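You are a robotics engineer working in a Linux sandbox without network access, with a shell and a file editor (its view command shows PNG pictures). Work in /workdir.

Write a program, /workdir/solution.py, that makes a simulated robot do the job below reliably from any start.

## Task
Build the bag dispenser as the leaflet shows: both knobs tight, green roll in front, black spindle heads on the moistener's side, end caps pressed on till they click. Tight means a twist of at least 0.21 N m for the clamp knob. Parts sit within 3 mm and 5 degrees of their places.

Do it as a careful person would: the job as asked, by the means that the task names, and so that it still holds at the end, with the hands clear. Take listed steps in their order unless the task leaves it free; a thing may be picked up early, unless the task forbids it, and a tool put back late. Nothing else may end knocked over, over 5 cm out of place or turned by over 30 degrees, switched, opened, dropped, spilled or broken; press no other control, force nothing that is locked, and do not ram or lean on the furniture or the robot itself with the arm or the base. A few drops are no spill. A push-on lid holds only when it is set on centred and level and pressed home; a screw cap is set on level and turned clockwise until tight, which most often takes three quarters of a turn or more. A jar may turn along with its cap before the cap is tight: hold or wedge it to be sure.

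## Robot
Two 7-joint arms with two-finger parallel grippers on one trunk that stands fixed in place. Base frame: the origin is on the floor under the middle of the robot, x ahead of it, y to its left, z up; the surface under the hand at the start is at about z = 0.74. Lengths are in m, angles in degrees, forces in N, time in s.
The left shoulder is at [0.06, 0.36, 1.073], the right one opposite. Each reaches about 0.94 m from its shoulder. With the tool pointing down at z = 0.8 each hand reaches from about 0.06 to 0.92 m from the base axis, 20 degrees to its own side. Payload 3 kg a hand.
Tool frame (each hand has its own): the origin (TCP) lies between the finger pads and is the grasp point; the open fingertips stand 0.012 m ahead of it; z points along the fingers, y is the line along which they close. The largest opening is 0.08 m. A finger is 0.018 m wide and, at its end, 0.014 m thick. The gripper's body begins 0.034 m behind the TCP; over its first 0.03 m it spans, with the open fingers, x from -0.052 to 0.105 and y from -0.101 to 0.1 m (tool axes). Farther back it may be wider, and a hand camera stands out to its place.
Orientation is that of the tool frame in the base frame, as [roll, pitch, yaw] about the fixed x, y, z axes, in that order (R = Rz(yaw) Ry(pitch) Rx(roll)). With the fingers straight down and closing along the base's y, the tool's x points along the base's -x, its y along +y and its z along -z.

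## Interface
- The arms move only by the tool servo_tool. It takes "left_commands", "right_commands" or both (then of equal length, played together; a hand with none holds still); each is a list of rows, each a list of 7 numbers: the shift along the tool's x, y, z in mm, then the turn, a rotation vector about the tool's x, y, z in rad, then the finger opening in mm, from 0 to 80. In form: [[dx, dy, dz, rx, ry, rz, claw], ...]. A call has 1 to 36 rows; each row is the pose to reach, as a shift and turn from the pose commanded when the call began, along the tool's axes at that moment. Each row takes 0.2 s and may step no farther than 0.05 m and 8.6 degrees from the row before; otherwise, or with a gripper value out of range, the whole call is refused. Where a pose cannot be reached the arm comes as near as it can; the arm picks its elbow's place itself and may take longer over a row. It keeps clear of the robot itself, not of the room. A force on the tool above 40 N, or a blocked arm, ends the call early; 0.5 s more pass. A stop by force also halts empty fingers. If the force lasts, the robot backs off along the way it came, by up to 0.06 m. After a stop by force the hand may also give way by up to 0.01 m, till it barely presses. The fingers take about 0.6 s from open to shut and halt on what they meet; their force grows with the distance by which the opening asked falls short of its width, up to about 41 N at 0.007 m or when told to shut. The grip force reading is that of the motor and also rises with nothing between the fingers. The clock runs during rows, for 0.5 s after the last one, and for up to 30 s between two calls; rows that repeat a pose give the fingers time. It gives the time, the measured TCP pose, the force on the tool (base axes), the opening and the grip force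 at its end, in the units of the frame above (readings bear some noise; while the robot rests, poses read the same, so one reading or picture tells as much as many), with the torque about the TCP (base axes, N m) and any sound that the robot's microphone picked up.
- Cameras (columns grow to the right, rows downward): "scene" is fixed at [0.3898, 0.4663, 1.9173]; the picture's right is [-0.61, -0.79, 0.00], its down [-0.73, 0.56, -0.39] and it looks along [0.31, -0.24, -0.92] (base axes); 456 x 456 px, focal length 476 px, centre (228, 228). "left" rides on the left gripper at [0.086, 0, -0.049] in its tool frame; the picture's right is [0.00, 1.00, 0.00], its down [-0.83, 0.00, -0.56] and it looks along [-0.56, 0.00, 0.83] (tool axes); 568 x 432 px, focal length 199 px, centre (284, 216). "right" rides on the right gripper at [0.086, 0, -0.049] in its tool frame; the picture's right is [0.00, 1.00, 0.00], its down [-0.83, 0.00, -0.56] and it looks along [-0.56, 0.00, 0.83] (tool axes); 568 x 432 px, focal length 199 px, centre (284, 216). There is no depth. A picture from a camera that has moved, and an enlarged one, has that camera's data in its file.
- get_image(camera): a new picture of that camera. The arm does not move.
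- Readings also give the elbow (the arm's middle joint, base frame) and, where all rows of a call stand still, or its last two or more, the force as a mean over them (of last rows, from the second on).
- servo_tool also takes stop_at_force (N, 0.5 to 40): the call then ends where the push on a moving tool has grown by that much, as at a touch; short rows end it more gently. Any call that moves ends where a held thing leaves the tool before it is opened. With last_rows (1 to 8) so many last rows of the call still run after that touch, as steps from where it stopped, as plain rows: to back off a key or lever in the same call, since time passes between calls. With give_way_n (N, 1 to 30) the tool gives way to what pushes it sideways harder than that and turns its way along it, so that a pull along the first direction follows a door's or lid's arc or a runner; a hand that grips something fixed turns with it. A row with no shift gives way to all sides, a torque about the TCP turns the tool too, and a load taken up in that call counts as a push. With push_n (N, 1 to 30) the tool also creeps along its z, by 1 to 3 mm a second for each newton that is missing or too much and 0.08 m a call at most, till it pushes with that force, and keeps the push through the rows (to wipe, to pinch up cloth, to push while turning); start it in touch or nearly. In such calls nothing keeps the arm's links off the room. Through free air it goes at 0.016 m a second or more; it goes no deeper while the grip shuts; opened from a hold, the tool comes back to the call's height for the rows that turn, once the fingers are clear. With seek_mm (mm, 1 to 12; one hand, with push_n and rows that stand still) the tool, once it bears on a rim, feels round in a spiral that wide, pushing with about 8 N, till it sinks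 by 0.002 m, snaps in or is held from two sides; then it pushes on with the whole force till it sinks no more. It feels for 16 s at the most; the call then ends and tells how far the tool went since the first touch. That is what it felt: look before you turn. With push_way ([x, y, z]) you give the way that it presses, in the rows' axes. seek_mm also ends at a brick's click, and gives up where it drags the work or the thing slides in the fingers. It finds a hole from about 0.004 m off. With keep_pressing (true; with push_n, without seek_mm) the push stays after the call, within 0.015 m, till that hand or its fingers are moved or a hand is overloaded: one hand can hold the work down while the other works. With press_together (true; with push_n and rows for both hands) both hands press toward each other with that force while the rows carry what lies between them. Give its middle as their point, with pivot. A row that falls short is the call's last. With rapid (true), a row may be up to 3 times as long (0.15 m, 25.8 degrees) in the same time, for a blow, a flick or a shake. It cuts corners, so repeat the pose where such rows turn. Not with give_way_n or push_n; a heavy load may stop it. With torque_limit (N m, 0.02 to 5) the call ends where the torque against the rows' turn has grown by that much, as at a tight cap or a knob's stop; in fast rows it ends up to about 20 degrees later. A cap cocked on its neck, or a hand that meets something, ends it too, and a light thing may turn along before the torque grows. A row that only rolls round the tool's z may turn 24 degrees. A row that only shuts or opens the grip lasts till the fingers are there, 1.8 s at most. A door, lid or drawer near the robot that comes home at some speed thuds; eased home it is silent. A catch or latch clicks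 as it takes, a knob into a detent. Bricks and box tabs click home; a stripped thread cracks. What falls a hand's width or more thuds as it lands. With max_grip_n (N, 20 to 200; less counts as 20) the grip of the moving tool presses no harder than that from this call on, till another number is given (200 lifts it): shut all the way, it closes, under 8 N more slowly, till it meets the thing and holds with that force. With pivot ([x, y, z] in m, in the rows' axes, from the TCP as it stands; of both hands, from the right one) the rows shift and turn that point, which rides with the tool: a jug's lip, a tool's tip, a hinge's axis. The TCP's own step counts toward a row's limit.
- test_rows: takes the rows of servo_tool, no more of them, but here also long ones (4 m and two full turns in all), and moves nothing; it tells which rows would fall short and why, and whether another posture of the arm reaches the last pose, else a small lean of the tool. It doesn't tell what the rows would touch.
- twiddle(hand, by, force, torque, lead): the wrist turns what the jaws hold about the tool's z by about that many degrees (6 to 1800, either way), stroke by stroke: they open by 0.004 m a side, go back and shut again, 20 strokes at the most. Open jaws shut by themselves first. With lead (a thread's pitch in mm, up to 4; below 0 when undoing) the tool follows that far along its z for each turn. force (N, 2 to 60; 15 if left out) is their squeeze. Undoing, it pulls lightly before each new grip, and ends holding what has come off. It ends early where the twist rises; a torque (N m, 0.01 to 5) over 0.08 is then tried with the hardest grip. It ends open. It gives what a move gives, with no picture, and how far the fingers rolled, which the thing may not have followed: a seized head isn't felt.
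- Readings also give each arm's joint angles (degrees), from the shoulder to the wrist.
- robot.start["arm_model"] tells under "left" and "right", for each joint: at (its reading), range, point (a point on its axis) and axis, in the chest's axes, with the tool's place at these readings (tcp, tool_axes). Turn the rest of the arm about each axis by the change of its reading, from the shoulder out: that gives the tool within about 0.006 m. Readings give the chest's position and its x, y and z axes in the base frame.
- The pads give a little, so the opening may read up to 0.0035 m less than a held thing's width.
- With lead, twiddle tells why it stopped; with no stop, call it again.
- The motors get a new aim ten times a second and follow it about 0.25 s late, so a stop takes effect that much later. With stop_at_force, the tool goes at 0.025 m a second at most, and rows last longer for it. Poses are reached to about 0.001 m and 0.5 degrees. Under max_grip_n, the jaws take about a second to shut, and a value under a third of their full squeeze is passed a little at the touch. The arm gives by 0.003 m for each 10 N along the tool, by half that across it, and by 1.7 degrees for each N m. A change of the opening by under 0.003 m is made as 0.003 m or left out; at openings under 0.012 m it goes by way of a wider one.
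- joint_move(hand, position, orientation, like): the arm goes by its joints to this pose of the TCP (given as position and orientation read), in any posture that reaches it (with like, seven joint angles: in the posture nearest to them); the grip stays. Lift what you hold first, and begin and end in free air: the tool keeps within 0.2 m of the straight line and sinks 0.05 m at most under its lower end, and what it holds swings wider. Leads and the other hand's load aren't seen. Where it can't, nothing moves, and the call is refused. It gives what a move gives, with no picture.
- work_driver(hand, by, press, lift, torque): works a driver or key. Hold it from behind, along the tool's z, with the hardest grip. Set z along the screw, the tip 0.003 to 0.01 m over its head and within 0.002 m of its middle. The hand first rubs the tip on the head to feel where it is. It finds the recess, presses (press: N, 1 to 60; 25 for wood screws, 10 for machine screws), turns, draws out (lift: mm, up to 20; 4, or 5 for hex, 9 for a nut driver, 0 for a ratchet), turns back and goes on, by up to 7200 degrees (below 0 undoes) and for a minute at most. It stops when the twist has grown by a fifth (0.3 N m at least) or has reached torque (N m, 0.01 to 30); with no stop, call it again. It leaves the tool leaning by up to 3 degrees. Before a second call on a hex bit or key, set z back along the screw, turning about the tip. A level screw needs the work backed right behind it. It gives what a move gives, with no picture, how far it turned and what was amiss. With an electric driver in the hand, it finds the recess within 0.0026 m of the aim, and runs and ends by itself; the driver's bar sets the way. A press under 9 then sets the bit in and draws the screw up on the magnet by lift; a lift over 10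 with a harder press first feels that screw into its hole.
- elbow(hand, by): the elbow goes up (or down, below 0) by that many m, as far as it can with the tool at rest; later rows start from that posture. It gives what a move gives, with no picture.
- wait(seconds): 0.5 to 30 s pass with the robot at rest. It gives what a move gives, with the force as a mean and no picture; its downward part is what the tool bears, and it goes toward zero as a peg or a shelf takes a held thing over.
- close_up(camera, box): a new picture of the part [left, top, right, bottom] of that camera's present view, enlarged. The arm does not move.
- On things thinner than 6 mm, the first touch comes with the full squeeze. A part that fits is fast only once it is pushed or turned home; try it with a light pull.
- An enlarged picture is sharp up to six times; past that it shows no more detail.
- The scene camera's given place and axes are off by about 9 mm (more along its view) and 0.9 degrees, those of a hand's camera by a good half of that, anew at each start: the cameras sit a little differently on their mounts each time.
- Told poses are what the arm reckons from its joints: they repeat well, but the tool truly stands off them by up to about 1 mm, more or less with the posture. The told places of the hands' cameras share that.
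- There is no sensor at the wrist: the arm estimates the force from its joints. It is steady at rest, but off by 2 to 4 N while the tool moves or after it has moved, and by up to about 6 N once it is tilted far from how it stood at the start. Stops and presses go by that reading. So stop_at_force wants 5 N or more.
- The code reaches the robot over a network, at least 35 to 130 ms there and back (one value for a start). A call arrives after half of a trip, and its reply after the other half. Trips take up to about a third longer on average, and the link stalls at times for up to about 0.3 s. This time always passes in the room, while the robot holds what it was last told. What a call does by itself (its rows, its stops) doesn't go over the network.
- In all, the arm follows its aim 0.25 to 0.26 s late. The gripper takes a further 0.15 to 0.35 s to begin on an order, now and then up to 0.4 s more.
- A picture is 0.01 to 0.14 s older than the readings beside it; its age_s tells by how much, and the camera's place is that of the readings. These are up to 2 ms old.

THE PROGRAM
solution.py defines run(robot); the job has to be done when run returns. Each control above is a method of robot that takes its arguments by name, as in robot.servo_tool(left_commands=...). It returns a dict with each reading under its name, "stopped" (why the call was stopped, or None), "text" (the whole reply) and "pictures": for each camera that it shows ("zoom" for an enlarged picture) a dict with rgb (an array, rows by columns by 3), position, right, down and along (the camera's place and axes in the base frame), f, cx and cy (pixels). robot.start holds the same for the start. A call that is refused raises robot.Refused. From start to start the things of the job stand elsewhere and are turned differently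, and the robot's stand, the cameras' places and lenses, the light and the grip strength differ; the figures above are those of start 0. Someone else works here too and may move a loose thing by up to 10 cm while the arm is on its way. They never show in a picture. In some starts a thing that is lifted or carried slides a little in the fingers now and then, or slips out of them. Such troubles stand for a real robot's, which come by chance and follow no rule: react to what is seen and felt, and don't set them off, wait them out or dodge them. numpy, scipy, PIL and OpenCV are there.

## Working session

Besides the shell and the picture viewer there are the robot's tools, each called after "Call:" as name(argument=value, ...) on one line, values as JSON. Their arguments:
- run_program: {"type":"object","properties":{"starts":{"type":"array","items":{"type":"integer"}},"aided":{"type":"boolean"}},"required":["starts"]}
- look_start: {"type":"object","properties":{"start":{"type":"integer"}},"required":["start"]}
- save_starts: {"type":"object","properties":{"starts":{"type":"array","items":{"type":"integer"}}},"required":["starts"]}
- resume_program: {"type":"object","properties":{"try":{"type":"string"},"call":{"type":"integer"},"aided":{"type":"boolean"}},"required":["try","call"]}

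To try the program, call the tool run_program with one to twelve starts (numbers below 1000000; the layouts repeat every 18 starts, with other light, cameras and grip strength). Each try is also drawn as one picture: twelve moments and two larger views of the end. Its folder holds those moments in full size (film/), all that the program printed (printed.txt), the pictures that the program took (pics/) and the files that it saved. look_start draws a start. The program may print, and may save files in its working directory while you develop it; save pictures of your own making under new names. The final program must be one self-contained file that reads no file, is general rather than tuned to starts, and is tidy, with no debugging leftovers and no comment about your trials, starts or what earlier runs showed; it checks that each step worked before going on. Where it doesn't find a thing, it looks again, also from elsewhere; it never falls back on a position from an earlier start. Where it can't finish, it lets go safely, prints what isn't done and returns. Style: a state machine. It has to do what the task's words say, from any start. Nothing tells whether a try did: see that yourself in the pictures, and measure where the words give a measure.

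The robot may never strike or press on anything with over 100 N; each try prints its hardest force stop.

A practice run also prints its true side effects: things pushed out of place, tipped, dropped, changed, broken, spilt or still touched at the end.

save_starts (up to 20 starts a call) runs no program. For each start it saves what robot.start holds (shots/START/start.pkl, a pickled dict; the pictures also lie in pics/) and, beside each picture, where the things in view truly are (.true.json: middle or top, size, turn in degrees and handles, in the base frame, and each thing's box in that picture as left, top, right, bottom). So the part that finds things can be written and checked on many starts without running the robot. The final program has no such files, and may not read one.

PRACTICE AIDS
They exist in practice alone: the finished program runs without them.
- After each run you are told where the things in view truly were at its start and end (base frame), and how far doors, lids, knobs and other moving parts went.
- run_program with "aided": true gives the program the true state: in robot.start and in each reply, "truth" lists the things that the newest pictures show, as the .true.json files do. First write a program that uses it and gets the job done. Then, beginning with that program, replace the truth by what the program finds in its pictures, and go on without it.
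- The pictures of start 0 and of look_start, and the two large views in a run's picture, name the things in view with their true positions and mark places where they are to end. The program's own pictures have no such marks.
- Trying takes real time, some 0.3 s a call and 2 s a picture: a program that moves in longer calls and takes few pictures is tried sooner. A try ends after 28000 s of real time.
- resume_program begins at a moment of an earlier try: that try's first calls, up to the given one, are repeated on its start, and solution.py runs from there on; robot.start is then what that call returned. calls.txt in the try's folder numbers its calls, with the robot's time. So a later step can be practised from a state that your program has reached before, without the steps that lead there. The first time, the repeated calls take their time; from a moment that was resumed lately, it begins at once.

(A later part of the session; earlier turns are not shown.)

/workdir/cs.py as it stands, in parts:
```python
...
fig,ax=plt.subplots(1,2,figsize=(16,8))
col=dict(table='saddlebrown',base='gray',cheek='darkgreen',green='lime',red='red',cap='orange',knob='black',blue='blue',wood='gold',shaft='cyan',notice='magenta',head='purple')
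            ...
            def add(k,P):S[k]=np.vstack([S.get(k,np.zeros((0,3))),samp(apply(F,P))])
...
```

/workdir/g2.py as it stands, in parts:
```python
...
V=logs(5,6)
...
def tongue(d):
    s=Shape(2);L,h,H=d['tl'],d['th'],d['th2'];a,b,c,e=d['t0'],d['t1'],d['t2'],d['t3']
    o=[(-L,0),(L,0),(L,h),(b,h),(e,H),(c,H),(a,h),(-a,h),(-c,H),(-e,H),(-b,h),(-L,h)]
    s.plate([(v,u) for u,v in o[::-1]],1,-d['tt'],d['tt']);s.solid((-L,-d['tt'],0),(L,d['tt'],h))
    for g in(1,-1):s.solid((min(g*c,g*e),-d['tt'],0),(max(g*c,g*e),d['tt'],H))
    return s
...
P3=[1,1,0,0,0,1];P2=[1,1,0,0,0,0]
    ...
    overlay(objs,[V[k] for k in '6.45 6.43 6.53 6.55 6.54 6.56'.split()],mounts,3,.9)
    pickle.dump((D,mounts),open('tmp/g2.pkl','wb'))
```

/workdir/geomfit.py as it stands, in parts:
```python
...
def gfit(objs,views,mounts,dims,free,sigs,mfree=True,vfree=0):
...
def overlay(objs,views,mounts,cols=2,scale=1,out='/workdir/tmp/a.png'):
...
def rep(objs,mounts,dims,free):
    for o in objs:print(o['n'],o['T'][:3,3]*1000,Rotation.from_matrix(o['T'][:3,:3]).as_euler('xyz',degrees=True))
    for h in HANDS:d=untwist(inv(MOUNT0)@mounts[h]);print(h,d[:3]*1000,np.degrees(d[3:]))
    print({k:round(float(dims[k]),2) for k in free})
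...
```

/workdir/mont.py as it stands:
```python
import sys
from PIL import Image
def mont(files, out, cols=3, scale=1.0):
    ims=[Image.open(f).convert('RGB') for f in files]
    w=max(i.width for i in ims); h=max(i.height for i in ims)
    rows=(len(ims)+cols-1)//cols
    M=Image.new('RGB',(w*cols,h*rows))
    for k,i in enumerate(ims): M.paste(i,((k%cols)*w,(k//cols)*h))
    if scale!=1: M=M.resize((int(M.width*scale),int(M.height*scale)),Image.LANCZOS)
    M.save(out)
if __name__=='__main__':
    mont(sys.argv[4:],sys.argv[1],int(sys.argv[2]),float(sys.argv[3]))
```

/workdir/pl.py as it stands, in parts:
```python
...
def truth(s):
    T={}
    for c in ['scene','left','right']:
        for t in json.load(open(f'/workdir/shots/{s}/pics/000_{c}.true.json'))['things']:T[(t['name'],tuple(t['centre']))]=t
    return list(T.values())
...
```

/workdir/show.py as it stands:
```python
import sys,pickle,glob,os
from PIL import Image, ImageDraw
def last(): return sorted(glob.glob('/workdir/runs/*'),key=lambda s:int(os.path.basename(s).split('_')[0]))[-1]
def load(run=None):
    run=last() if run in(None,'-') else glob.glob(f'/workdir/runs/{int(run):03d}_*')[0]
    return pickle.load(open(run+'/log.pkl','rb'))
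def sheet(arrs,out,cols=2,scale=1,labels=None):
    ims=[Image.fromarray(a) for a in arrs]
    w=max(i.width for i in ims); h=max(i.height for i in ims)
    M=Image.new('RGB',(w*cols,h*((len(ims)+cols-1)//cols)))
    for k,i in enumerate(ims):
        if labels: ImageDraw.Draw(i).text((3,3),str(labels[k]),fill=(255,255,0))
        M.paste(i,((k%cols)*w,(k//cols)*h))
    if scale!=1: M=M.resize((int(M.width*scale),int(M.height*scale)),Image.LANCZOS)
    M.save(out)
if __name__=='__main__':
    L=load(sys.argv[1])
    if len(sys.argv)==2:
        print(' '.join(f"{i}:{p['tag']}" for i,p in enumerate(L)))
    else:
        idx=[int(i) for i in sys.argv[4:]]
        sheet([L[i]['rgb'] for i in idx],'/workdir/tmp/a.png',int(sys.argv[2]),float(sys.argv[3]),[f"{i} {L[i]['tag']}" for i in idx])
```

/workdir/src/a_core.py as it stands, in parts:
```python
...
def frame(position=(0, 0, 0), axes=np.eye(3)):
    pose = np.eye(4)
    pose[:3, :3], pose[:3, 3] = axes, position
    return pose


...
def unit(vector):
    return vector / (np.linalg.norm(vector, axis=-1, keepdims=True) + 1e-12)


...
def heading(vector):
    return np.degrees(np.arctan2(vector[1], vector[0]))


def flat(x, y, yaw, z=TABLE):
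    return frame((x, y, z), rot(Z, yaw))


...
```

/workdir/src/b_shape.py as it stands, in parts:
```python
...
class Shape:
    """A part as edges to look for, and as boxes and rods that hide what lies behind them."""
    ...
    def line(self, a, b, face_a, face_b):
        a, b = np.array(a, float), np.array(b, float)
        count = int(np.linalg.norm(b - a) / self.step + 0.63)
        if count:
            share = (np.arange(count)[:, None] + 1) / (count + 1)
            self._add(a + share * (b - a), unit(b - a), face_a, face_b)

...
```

View /workdir/tmp/b.png

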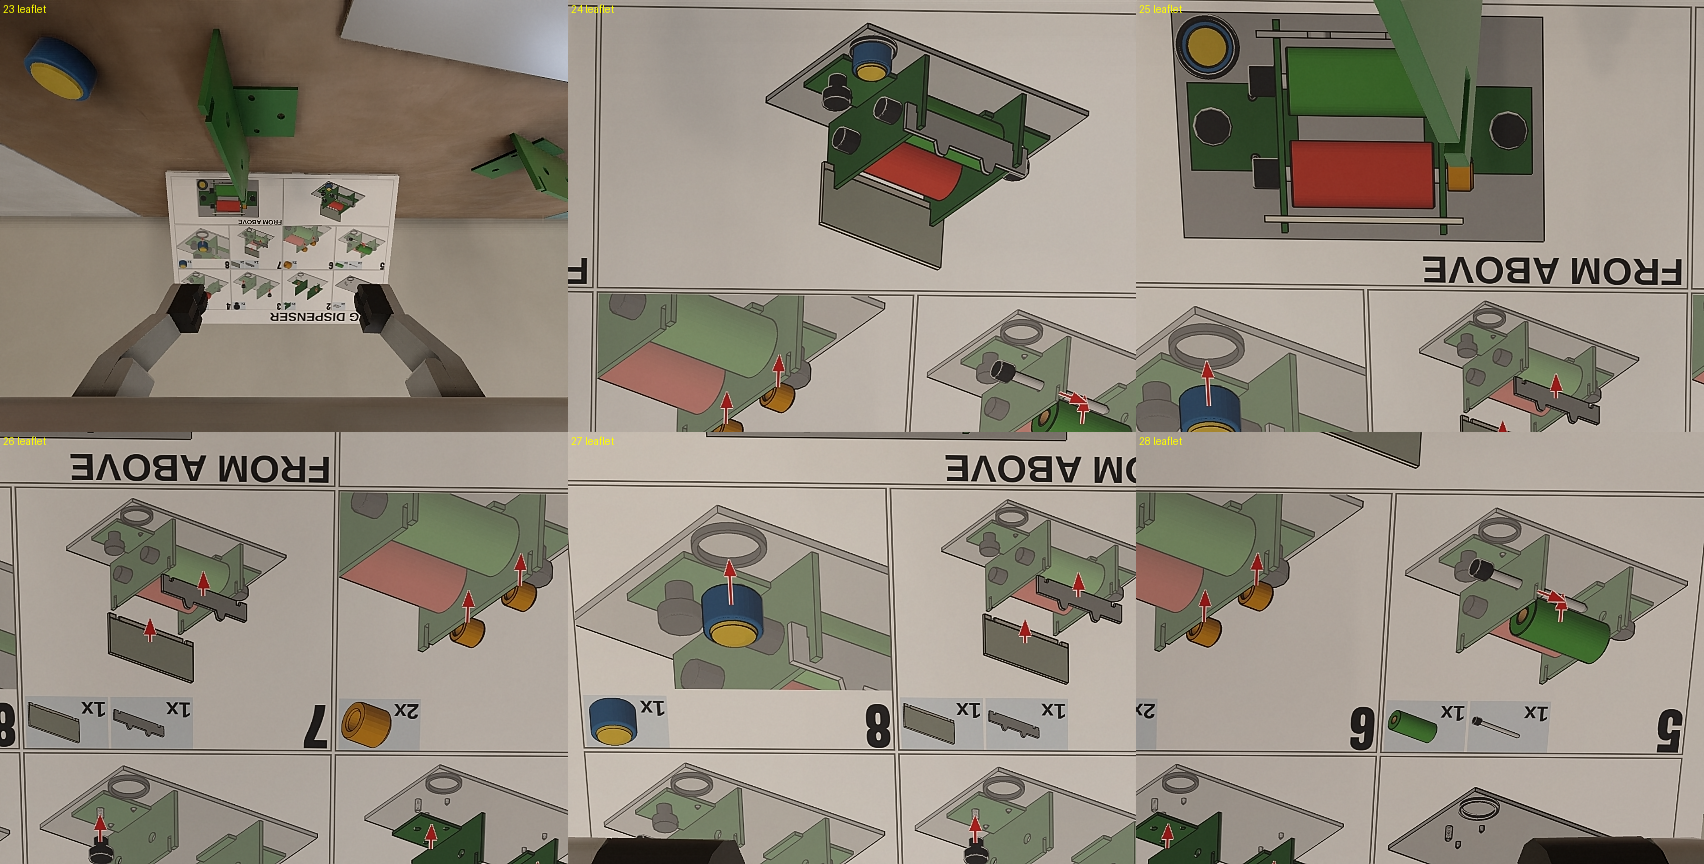

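View /workdir/tmp/a.png

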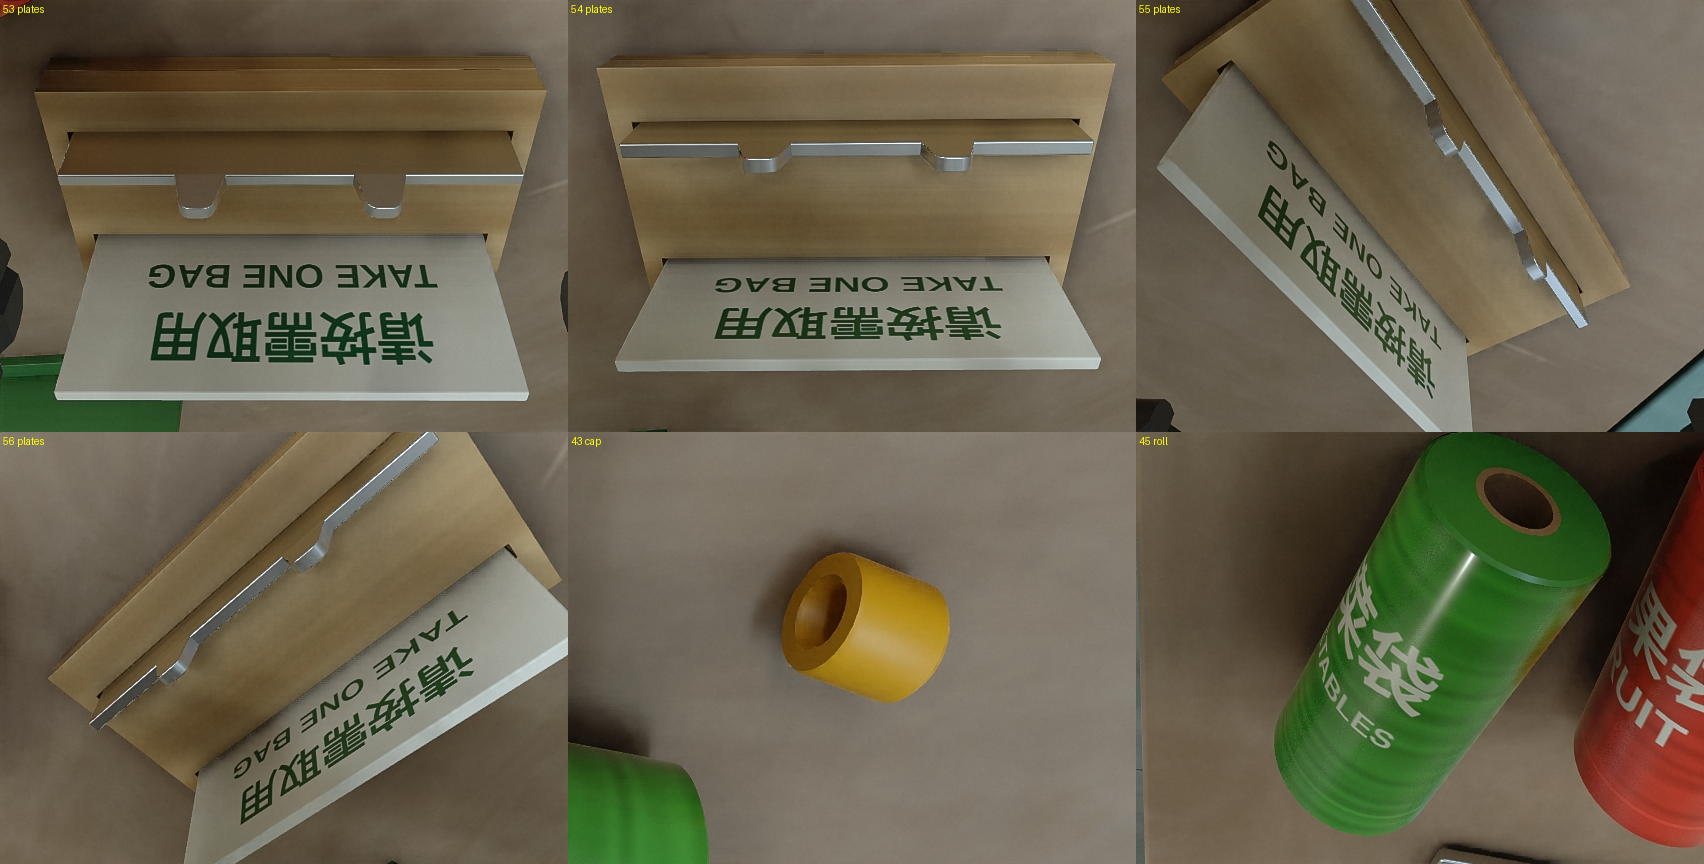

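```bash
cd /workdir; python3 mont.py tmp/a.png 6 0.5 $(for s in 0 1 2 3 4 5 6 7 8 9 10 11 12 13 14 15 16 17 18 25 36 43; do echo shots/$s/pics/000_right.png; done); cat cs.py
```

```text
from geomfit import *
from pl import truth
import pickle, matplotlib; matplotlib.use('Agg'); import matplotlib.pyplot as plt
fig,ax=plt.subplots(1,2,figsize=(16,8))
col=dict(table='saddlebrown',base='gray',cheek='darkgreen',green='lime',red='red',cap='orange',knob='black',blue='blue',wood='gold',shaft='cyan',notice='magenta',head='purple')
for s in list(range(18))+[18,25,36,43]:
    st=pickle.load(open(f'shots/{s}/start.pkl','rb'));T=truth(s);rng=np.random.default_rng(0)
    for h in HANDS:
        p=st['pictures'][h];C=frame(p['position'],np.array([p['right'],p['down'],p['along']]).T)
        def samp(P):
            Xc=apply(inv(C),np.array(P));uv=np.round(proj(p,Xc)).astype(int);ok=(uv[:,0]>40)&(uv[:,0]<528)&(uv[:,1]>0)&(uv[:,1]<265)
            return p['rgb'][uv[ok,1],uv[ok,0]].astype(float)+1
        tb=samp(np.c_[rng.uniform(.57,.9,3000),rng.uniform(-.4,.5,3000),np.full(3000,.74)]);ref=np.median(np.log(tb),0)
        if s<8:print(s,h,np.exp(ref).round())
        S={'table':tb[:25]}
        for t in T:
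            F=flat(*t['centre'][:2],t['yaw']);n=t['name']
            def add(k,P):S[k]=np.vstack([S.get(k,np.zeros((0,3))),samp(apply(F,P))])
            if 'base' in n:add('base',np.c_[rng.uniform(-.12,.08,25),rng.uniform(-.07,.07,25),np.full(25,.008)])
            if 'cheek' in n:add('cheek',[[0,0,.005],[.01,.01,.005],[-.028,0,.04]])
            if 'green' in n:add('green',[[0,y,.026] for y in(-.04,-.03,.03,.04)])
            if 'red p' in n:add('red',[[0,y,.026] for y in(-.04,-.03,.03,.04)])
            if 'cap' in n:add('cap',[[0,0,.011]])
            if 'knob' in n:add('knob',[[0,0,.025]])
            if 'rest' in n:add('wood',[[0,0,.006],[.01,0,.006],[-.01,0,.006]])
            if 'notice' in n:add('notice',[[.05,0,.045],[-.05,0,.045]])
        for k,v in S.items():
            l=np.log(v)-ref;a=l[:,0]-l[:,1];b=l[:,1]-l[:,2]
            ax[0].scatter(a,b,c=col[k],s=5);ax[1].scatter(a+b,l.mean(1),c=col[k],s=5)
ax[0].set_xlim(-1.5,1.5);ax[0].set_ylim(-.8,2);ax[1].set_xlim(-1,2);ax[0].grid();ax[1].grid();plt.tight_layout();plt.savefig('tmp/a.png',dpi=90)
```

View /workdir/tmp/a.png

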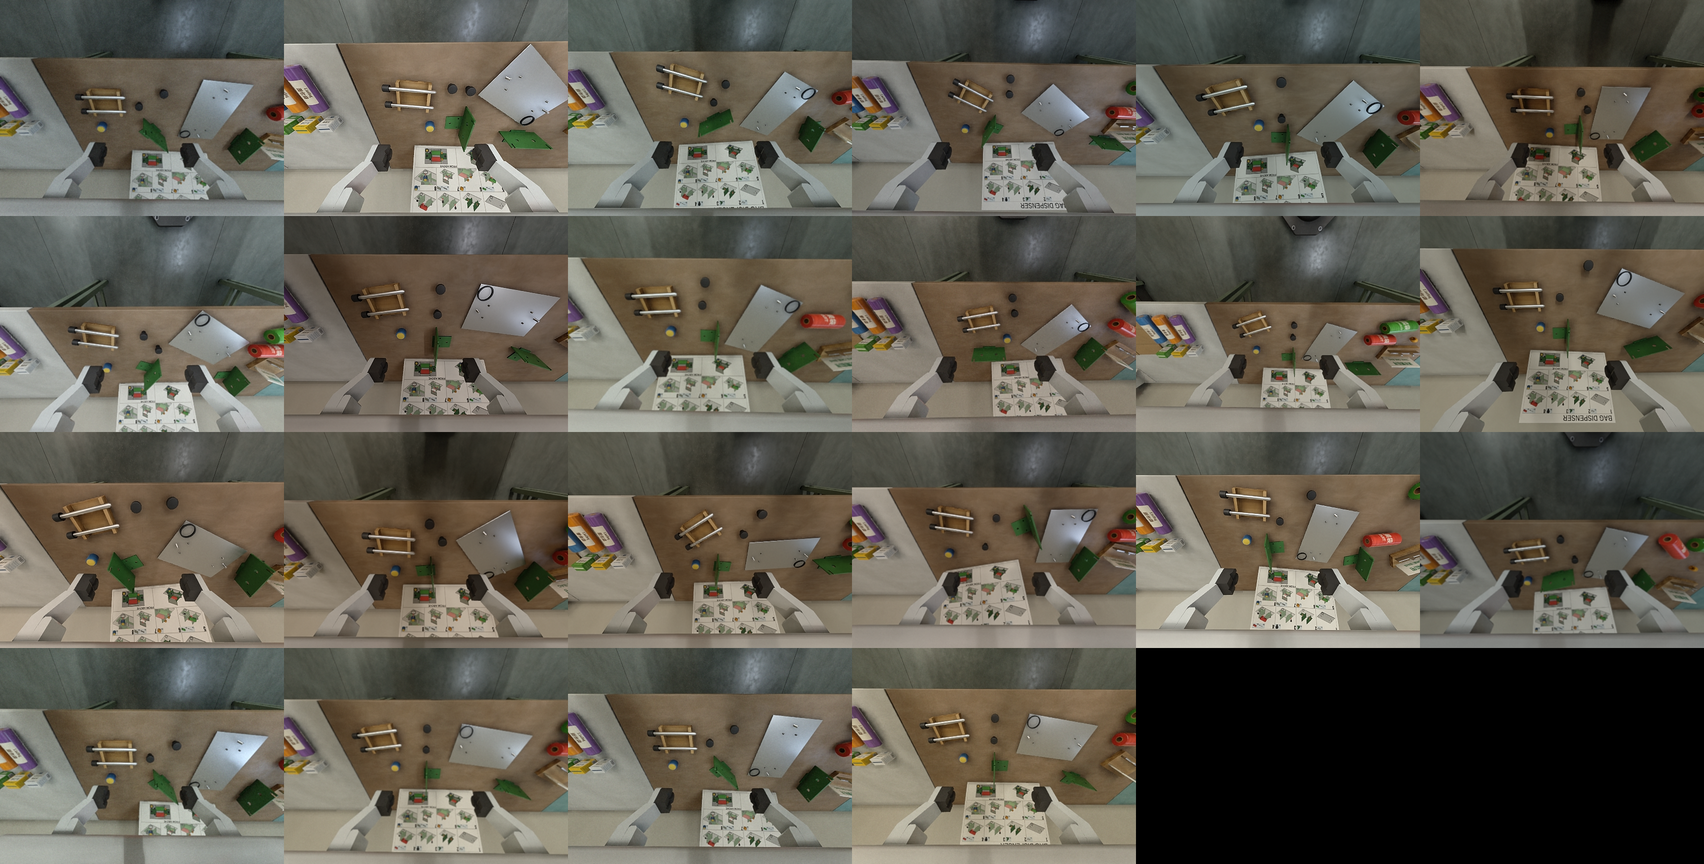

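```bash
cd /workdir; python3 - <<'E'
import re
s=open('cs.py').read()
s=s.replace("import pickle, matplotlib; matplotlib.use('Agg'); import matplotlib.pyplot as plt","import pickle")
s=s.replace("fig,ax=plt.subplots(1,2,figsize=(16,8))","IM=np.full((700,1400,3),255,np.uint8)")
s=re.sub(r"col=dict.*\n","col=dict(table=(140,70,20),base=(128,128,128),cheek=(0,90,0),green=(0,255,0),red=(255,0,0),cap=(255,160,0),knob=(0,0,0),blue=(0,0,255),wood=(200,200,0),notice=(255,0,255))\n"
"def P0(a,b):return int((a+1.5)/3*700),int(700-(b+1.2)/3.6*700)\n"
"def P1(a,b):return 700+int((a+1.5)/4*700),int(700-(b+2)/3.5*700)\n"
"for v in np.arange(-2,2.6,.5):\n"
"    c=(120,120,120) if v==0 else (220,220,220)\n"
"    if -1.5<=v<=1.5:cv2.line(IM,P0(v,-2),P0(v,3),c)\n"
"    cv2.line(IM,P0(-1.5,v),P0(1.5,v),c);cv2.line(IM,P1(-1.5,v),P1(2.5,v),c)\n"
"    if v>=-1.5:cv2.line(IM,P1(v,-2),P1(v,2),c)\n",s)
s=s.replace("ax[0].scatter(a,b,c=col[k],s=5);ax[1].scatter(a+b,l.mean(1),c=col[k],s=5)","\n            for x,y,z in zip(a,b,l.mean(1)):cv2.circle(IM,P0(x,y),2,col[k],-1);cv2.circle(IM,P1(x+y,z),2,col[k],-1)")
s=s[:s.index("ax[0].set_xlim")]+"cv2.imwrite('tmp/a.png',IM[...,::-1])\n"
s=s.replace("if 'knob' in n:","if 'moist' in n:add('blue',[[-.019,0,.013]])\n            if 'knob' in n:")
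open('cs.py','w').write(s)
E
python3 cs.py
```

```text
0 left [108.  94.  76.]
0 right [103.  94.  81.]
1 left [112.  95.  74.]
1 right [131. 113.  92.]
2 left [100.  87.  67.]
2 right [107.  96.  77.]
3 left [112.  99.  78.]
3 right [105.  93.  79.]
4 left [117. 106.  88.]
4 right [93. 85. 70.]
5 left [106.  75.  49.]
5 right [99. 81. 59.]
6 left [118. 104.  88.]
6 right [136. 121. 104.]
7 left [105.  97.  79.]
7 right [101.  83.  67.]
```

View /workdir/tmp/a.png

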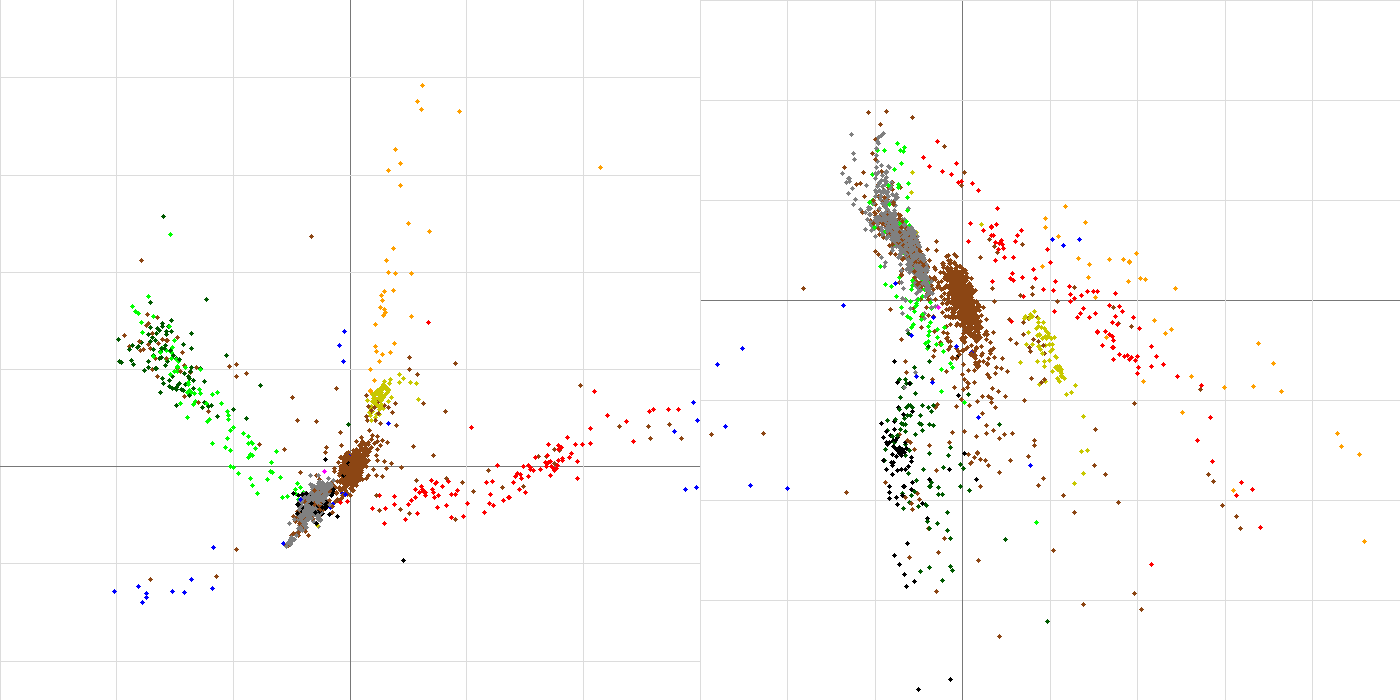

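```bash
cd /workdir; python3 show.py 6 4 0.75 8 11 14 17 9 12 15 16 2 4 21 22
```

```text
(no output)
```

View /workdir/tmp/a.png

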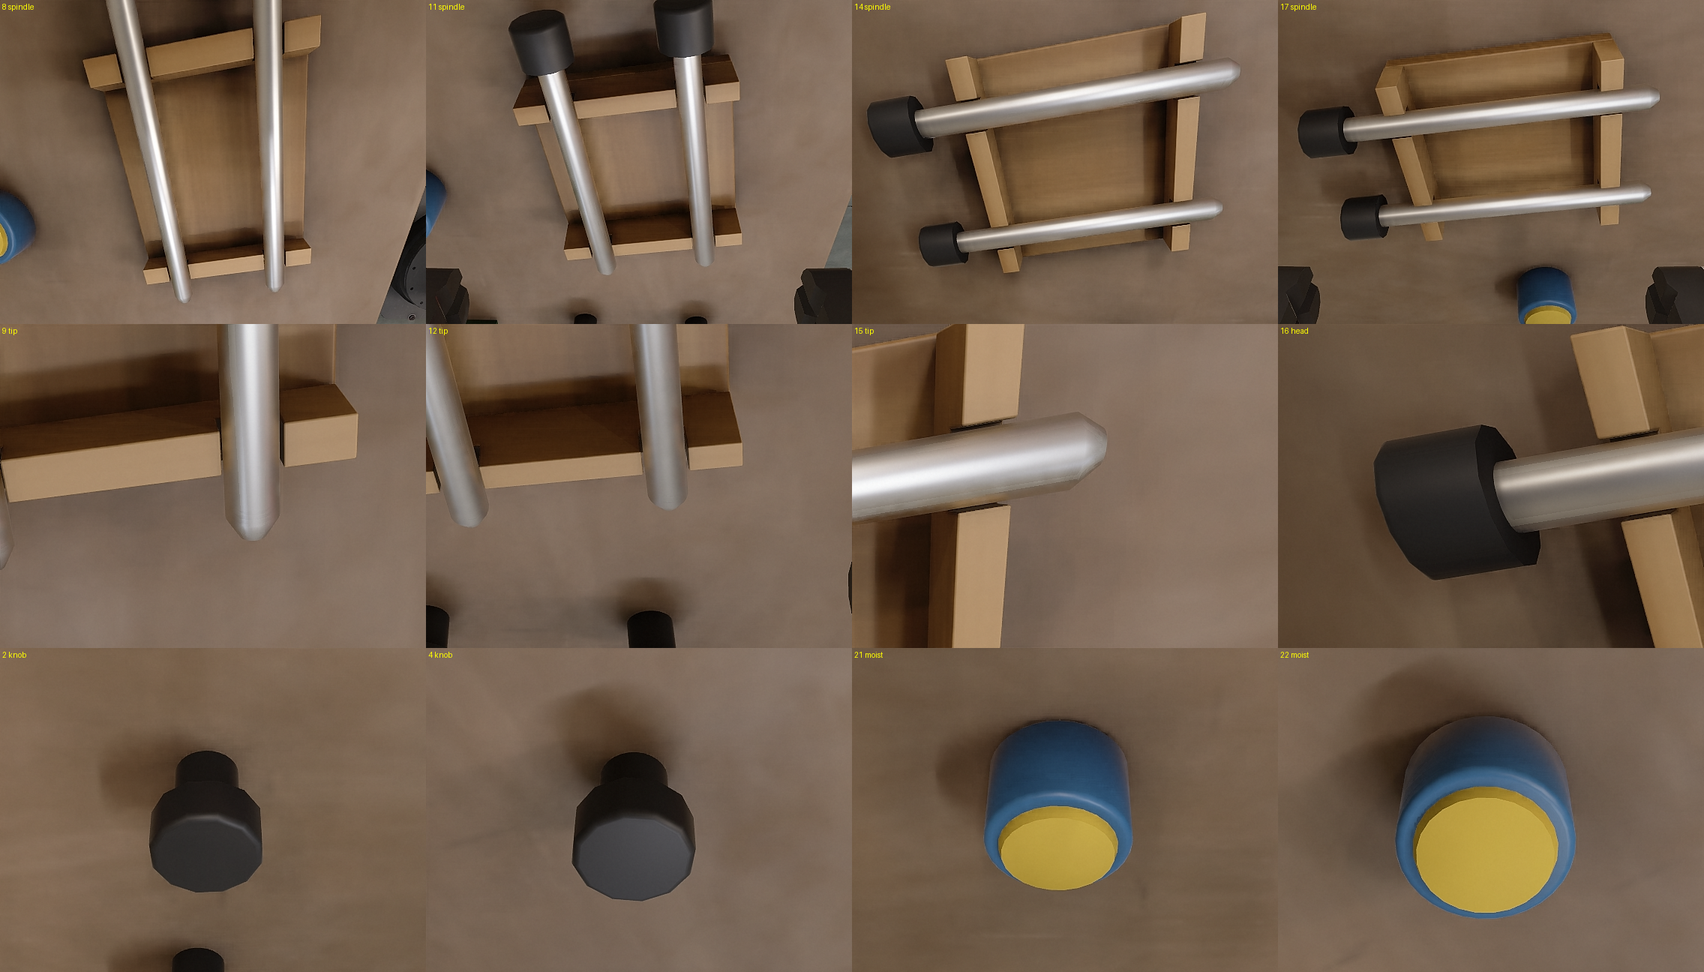

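```bash
cd /workdir; cat > g3.py <<'E'
from g2 import *
D,mounts=pickle.load(open('tmp/g2.pkl','rb'))
D.update(Rl=55,Rw=52,Rb=6,Rt=10,Rh=28,Lw=210,Lh=297,La=15,tt=2.5,th=34,th2=46,t0=21.5,t1=38.5,t2=24,t3=36,tl=78)
def rest(d):
    s=Shape(2);s.box((-d['Rl'],-d['Rw'],0),(d['Rl'],d['Rw'],d['Rb']))
    for g in(1,-1):
        a,b=sorted((g*d['Rl'],g*(d['Rl']-d['Rt'])))
        for y0,y1 in((-d['Rw'],-37),(-23,23),(37,d['Rw'])):s.box((a,y0,d['Rb']),(b,y1,d['Rh']))
    return s
def leaf(d):
    s=Shape(5);s.box((0,-d['Lw'],0),(3,d['Lw'],d['Lh']));return s
from pl import truth
for t in truth(7):print(t['name'],t['centre'],t['yaw'],t['size'])
objs=[dict(n='rest',mk=rest,T=flat(.681,-.309,98),dof=P3),dict(n='sp',mk=spindle,T=flat(.653,-.325,98,.766)@frame((-.063,0,0)),dof=[1,1,1,0,0,1]),dict(n='sp',mk=spindle,T=flat(.712,-.316,98,.766)@frame((-.063,0,0)),dof=[1,1,1,0,0,1])]
views=[V[f'6.{i}'] for i in range(8,20)];free='Rl Rw Rb Rt Rh'.split()
gfit(objs,views,mounts,D,[],[3,2,2,1.5],0);gfit(objs,views,mounts,D,free,[2,1.5,1,.7,.5],0);rep(objs,mounts,D,free)
overlay(objs,[V[k] for k in '6.8 6.14 6.15'.split()],mounts,3,1,'tmp/b.png')
objs=[dict(n='notice',mk=notice,T=flat(.886,.491,-118,.748),dof=P3),dict(n='tongue',mk=tongue,T=flat(.837,.518,-118,.748),dof=P3),dict(n='block',mk=block,T=flat(.862,.504,-118),dof=P3)]
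views=[V[f'6.{i}'] for i in range(53,57)]
print({k:D[k] for k in 'Bl Bw Bh nl nt nh'.split()})
overlay(objs,views,mounts,2,1.3)
E
python3 g3.py
```

```text
dispenser base [0.731, 0.119, 0.754] -99.0 [0.284, 0.176, 0.028]
dispenser cheek [0.877, -0.107, 0.782] 89.0 [0.084, 0.166, 0.085]
dispenser cheek [0.967, 0.295, 0.782] -22.0 [0.084, 0.166, 0.085]
green produce roll [0.636, 0.418, 0.765] 166.0 [0.051, 0.051, 0.112]
roll spindle [0.653, -0.325, 0.766] -169.0 [0.024, 0.024, 0.166]
red produce roll [0.717, 0.428, 0.765] 179.0 [0.051, 0.051, 0.112]
roll spindle [0.712, -0.316, 0.766] -169.0 [0.024, 0.024, 0.166]
tongue bar [0.837, 0.518, 0.771] -118.0 [0.156, 0.005, 0.046]
notice plate [0.886, 0.491, 0.785] -118.0 [0.156, 0.005, 0.075]
finger moistener [0.819, -0.279, 0.756] 111.0 [0.04, 0.04, 0.033]
clamp knob [0.636, -0.134, 0.755] -101.0 [0.03, 0.03, 0.031]
clamp knob [0.723, -0.137, 0.755] -73.0 [0.03, 0.03, 0.031]
end cap [0.722, 0.574, 0.751] 158.0 [0.022, 0.022, 0.02]
end cap [0.595, 0.508, 0.751] 159.0 [0.022, 0.022, 0.02]
spindle rest [0.681, -0.308, 0.754] -82.0 [0.11, 0.104, 0.028]
n 5989 inl 0.58 med 0.8
n 5852 inl 0.7 med 0.44
rest [ 680.48 -308.47  740.  ] [ 0.    0.   98.11]
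sp [ 661.43 -386.89  765.84] [ 0.    0.   98.16]
sp [ 720.75 -378.46  765.78] [ 0.    0.   98.12]
left [-0.36  2.82  0.47] [ 0.02 -0.52  0.35]
right [ 1.51 -3.7  -6.37] [-0.36  0.05 -0.1 ]
{'Rl': 54.8, 'Rw': 51.66, 'Rb': 7.1, 'Rt': 9.77, 'Rh': 27.89}
{'Bl': np.float64(83.76643807463935), 'Bw': np.float64(43.5914380498351), 'Bh': np.float64(19.964235856893694), 'nl': np.float64(77.84107644377717), 'nt': np.float64(2.4850827150487373), 'nh': np.float64(74.85220613185754)}Traceback (most recent call last):
  File "/workdir/g3.py", line 21, in <module>
    overlay(objs,views,mounts,2,1.3)
    ~~~~~~~^^^^^^^^^^^^^^^^^^^^^^^^^
  File "/workdir/geomfit.py", line 80, in overlay
    ok,P,Xc,uv,n,Rc,eye=visible(p,mounts[p['cam']],objs,o,o['S'])
                                                          ~^^^^^
KeyError: 'S'
```

View /workdir/tmp/a.png

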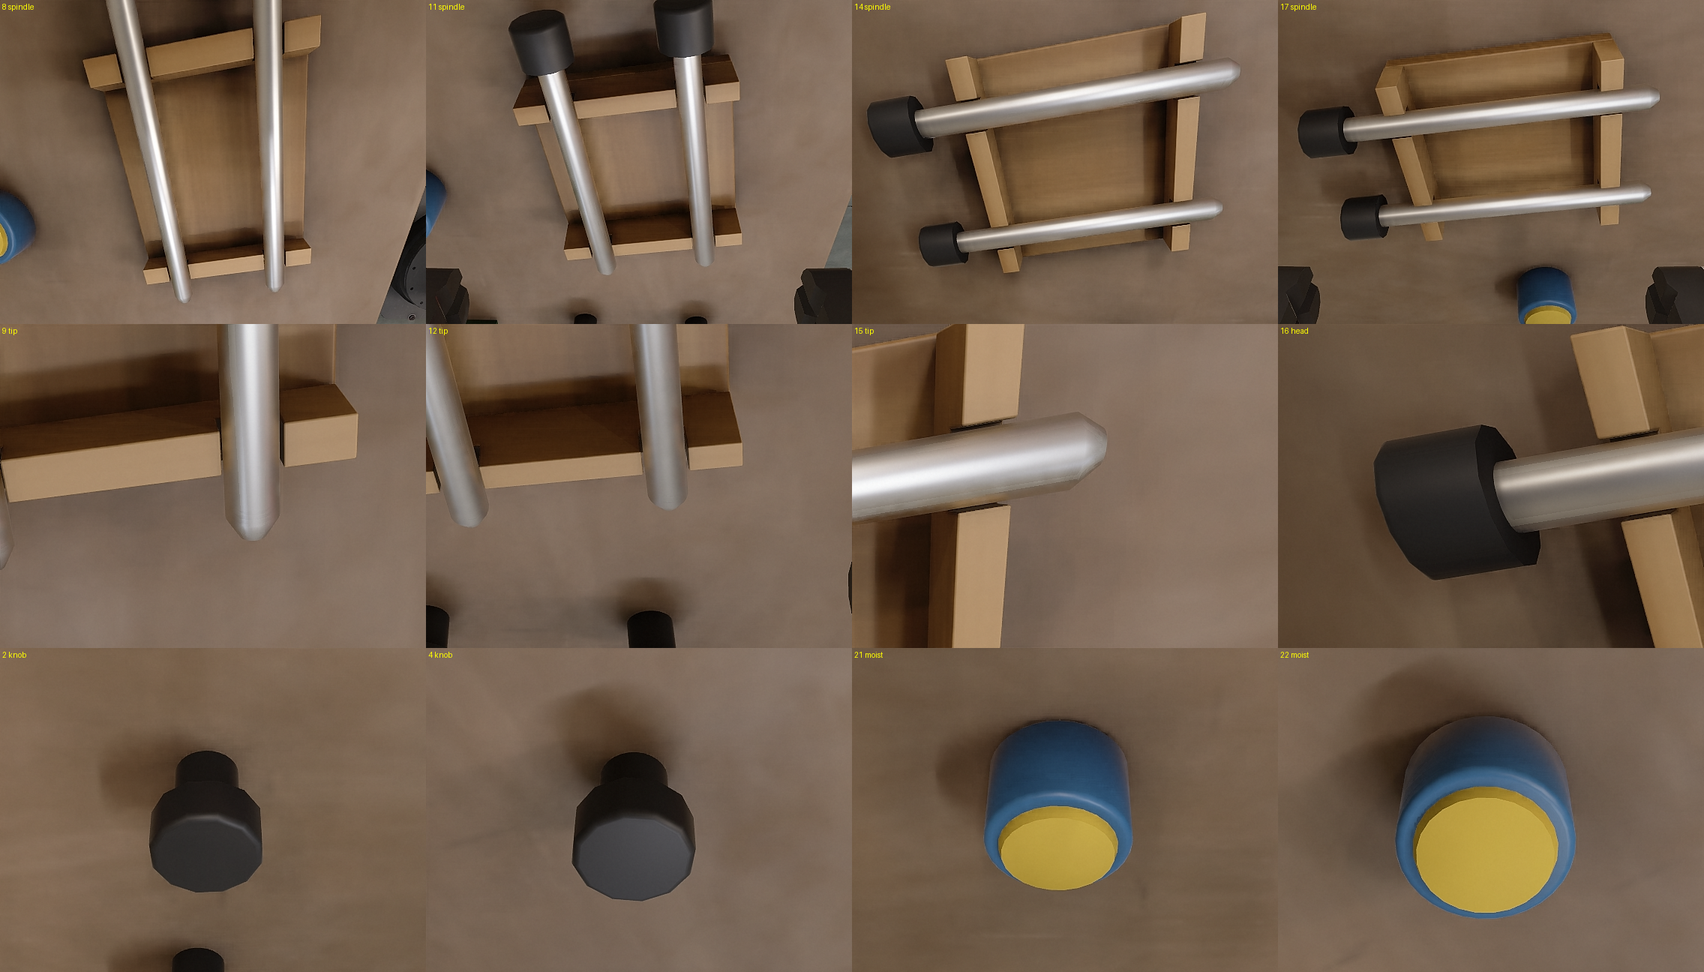

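```bash
cd /workdir; python3 - <<'E'
s=open('g3.py').read()
i=s.index("from pl import");j=s.index("objs=[dict(n='notice'")
s=s[:i]+s[j:s.index("print({k")]+'''
D.update(Bl=84,Bw=44,Bh=20)
gfit(objs[::2],views,mounts,D,['Bl','Bw'],[3,2,1.5,1,.7,.5],0);rep(objs,mounts,D,['Bl','Bw'])
objs[1]['T']=objs[2]['T']@frame((0,-.0275,.008));objs[1]['S']=tongue(D)
overlay(objs,views,mounts,2,1.2)
# leaflet corners from picture 6.23
p=V['6.23'];C=p['T']@mounts[p['cam']]
def ray(u,v):return C[:3,:3]@[(u-p['cx']+.5)/p['f'],(v-p['cy']+.5)/p['f'],1]
for u,v in((166,171),(399,175)):d=ray(u,v);print(C[:3,3]+d*(.74-C[2,3])/d[2])
o=[dict(n='leaf',mk=leaf,T=None,dof=[1,1,1,0,1,1])]
a,b=[C[:3,3]+d*(.74-C[2,3])/d[2] for d in(ray(166,171),ray(399,175))]
n=unit(np.cross(b-a,Z));print('yaw',heading(n),'width',np.linalg.norm(b-a))
for u,v in((194,324),(383,324)):
    d=ray(u,v);e=unit(b-a);t=((a if u<200 else b)-C[:3,3])@e/(d@e);print(C[:3,3]+t*d)
'''
open('g3.py','w').write(s)
E
python3 g3.py
```

```text
n 1887 inl 0.64 med 0.26
notice [886.11 490.16 748.  ] [   0.      0.   -118.06]
tongue [837. 518. 748.] [   0.    0. -118.]
block [860.23 504.   740.  ] [   0.      0.   -118.09]
left [-0.36  2.82  0.47] [ 0.02 -0.52  0.35]
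right [ 1.51 -3.7  -6.37] [-0.36  0.05 -0.1 ]
{'Bl': 87.6, 'Bw': 44.37}
[ 1.   -0.29  0.74]
[1.01 0.14 0.74]
yaw -1.3466854721222292 width 0.42770569401583186
[ 1.25 -0.3   1.02]
[1.17 0.13 1.01]
```

View /workdir/tmp/a.png

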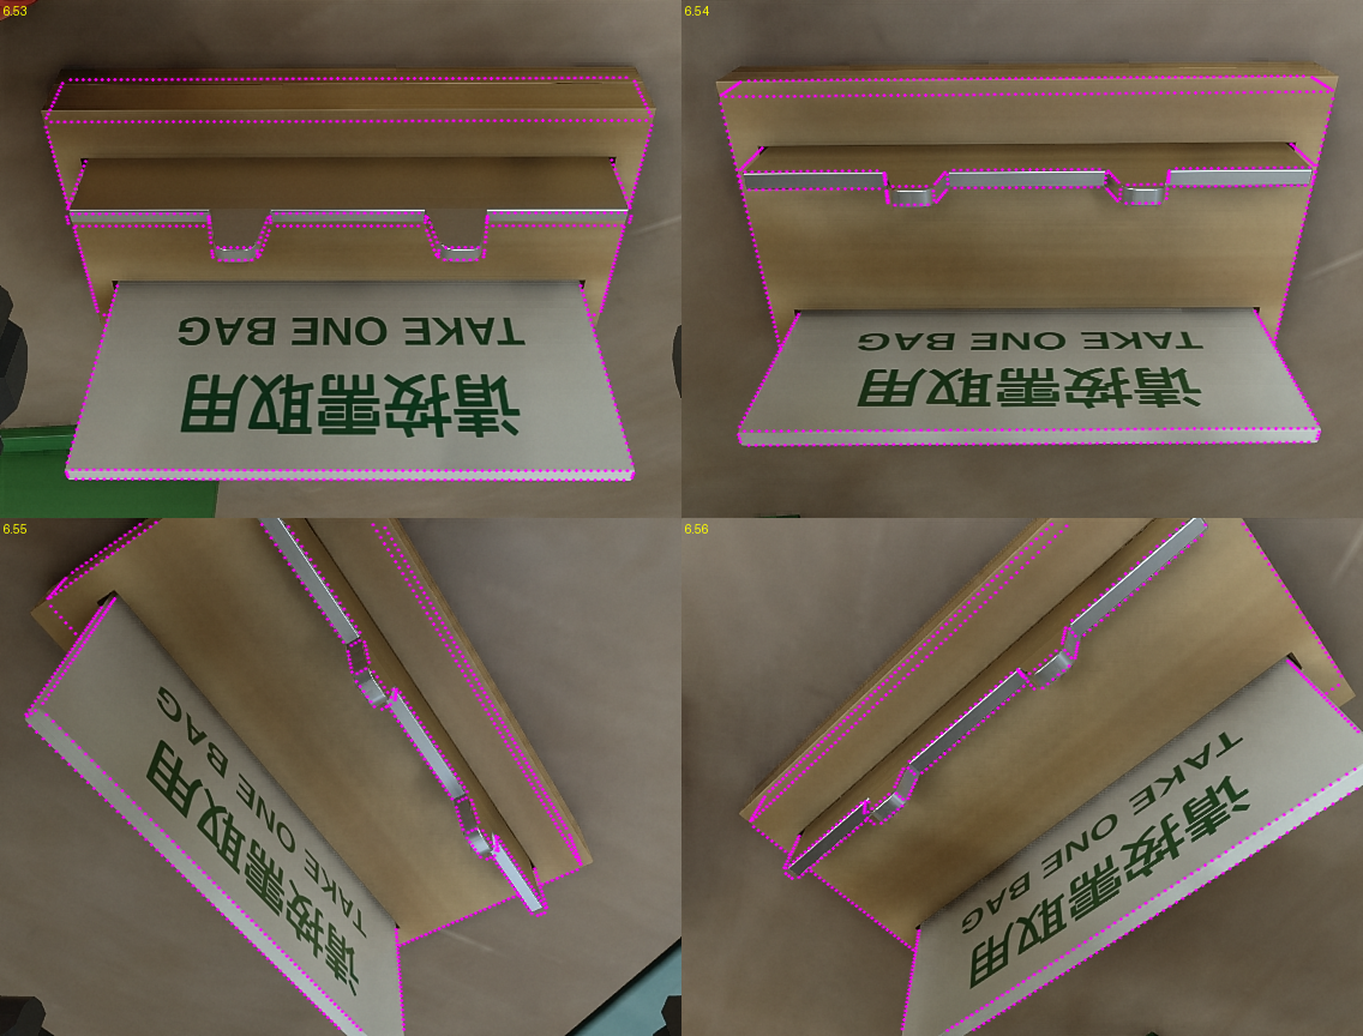

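```bash
cd /workdir; python3 - <<'E'
s=open('g3.py').read()
s=s[:s.index("D.update(Bl=84")]+'''
D.update(Bl=87.6,Bw=50,Bh=20,th=33,th2=46)
objs[2]['T']=flat(.8618,.5031,-118.09);objs[1]['T']=objs[2]['T']@frame((0,-.0275,.008))
fr='Bl Bw tt th th2 t0 t1 t2 t3 tl'.split()
gfit(objs,views,mounts,D,[],[1.5,1,.7],0)
gfit(objs,views,mounts,D,fr,[1,.7,.5,.5],0);rep(objs,mounts,D,fr)
for o in objs[:2]:print((inv(objs[2]['T'])@o['T'])[:3,3]*1000)
overlay(objs,views[:2],mounts,2,1,'tmp/b.png')
views=[V[k] for k in '6.23 6.1 6.3 6.5 6.7 6.38 6.42'.split()]
D.update(Lw=214,Lh=310)
o=[dict(n='leaf',mk=leaf,T=flat(1.005,-.075,-1.3)@frame(axes=rot(Y,28)),dof=[1,1,0,0,1,1])]
gfit(o,views,mounts,D,[],[20,20,15,10],0)
gfit(o,views,mounts,D,['Lw','Lh'],[20,20,15,10,8,6,4,3,2,2],0);rep(o,mounts,D,['Lw','Lh'])
overlay(o,views[:3],mounts,3,1,'tmp/c.png')
'''
open('g3.py','w').write(s)
E
python3 g3.py; python3 mont.py tmp/a.png 1 1 tmp/b.png tmp/c.png
```

```text
n 2820 inl 0.81 med 0.37
n 2797 inl 0.91 med 0.29
notice [886.11 490.16 748.  ] [   0.      0.   -118.06]
tongue [836.65 516.7  748.  ] [   0.      0.   -118.11]
block [861.27 503.42 740.  ] [   0.      0.   -118.12]
left [-0.36  2.82  0.47] [ 0.02 -0.52  0.35]
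right [ 1.51 -3.7  -6.37] [-0.36  0.05 -0.1 ]
{'Bl': 87.57, 'Bw': 49.9, 'tt': 2.23, 'th': 31.92, 'th2': 45.93, 't0': 21.34, 't1': 38.71, 't2': 25.18, 't3': 34.94, 'tl': 77.8}
[-0.01 28.17  8.  ]
[ -0.11 -27.97   8.  ]
n 817 inl 0.39 med 1.19
n 799 inl 0.55 med 0.86
leaf [985.16 -73.06 752.86] [-1.15 35.79 -3.75]
left [-0.36  2.82  0.47] [ 0.02 -0.52  0.35]
right [ 1.51 -3.7  -6.37] [-0.36  0.05 -0.1 ]
{'Lw': 208.78, 'Lh': 310.09}
```

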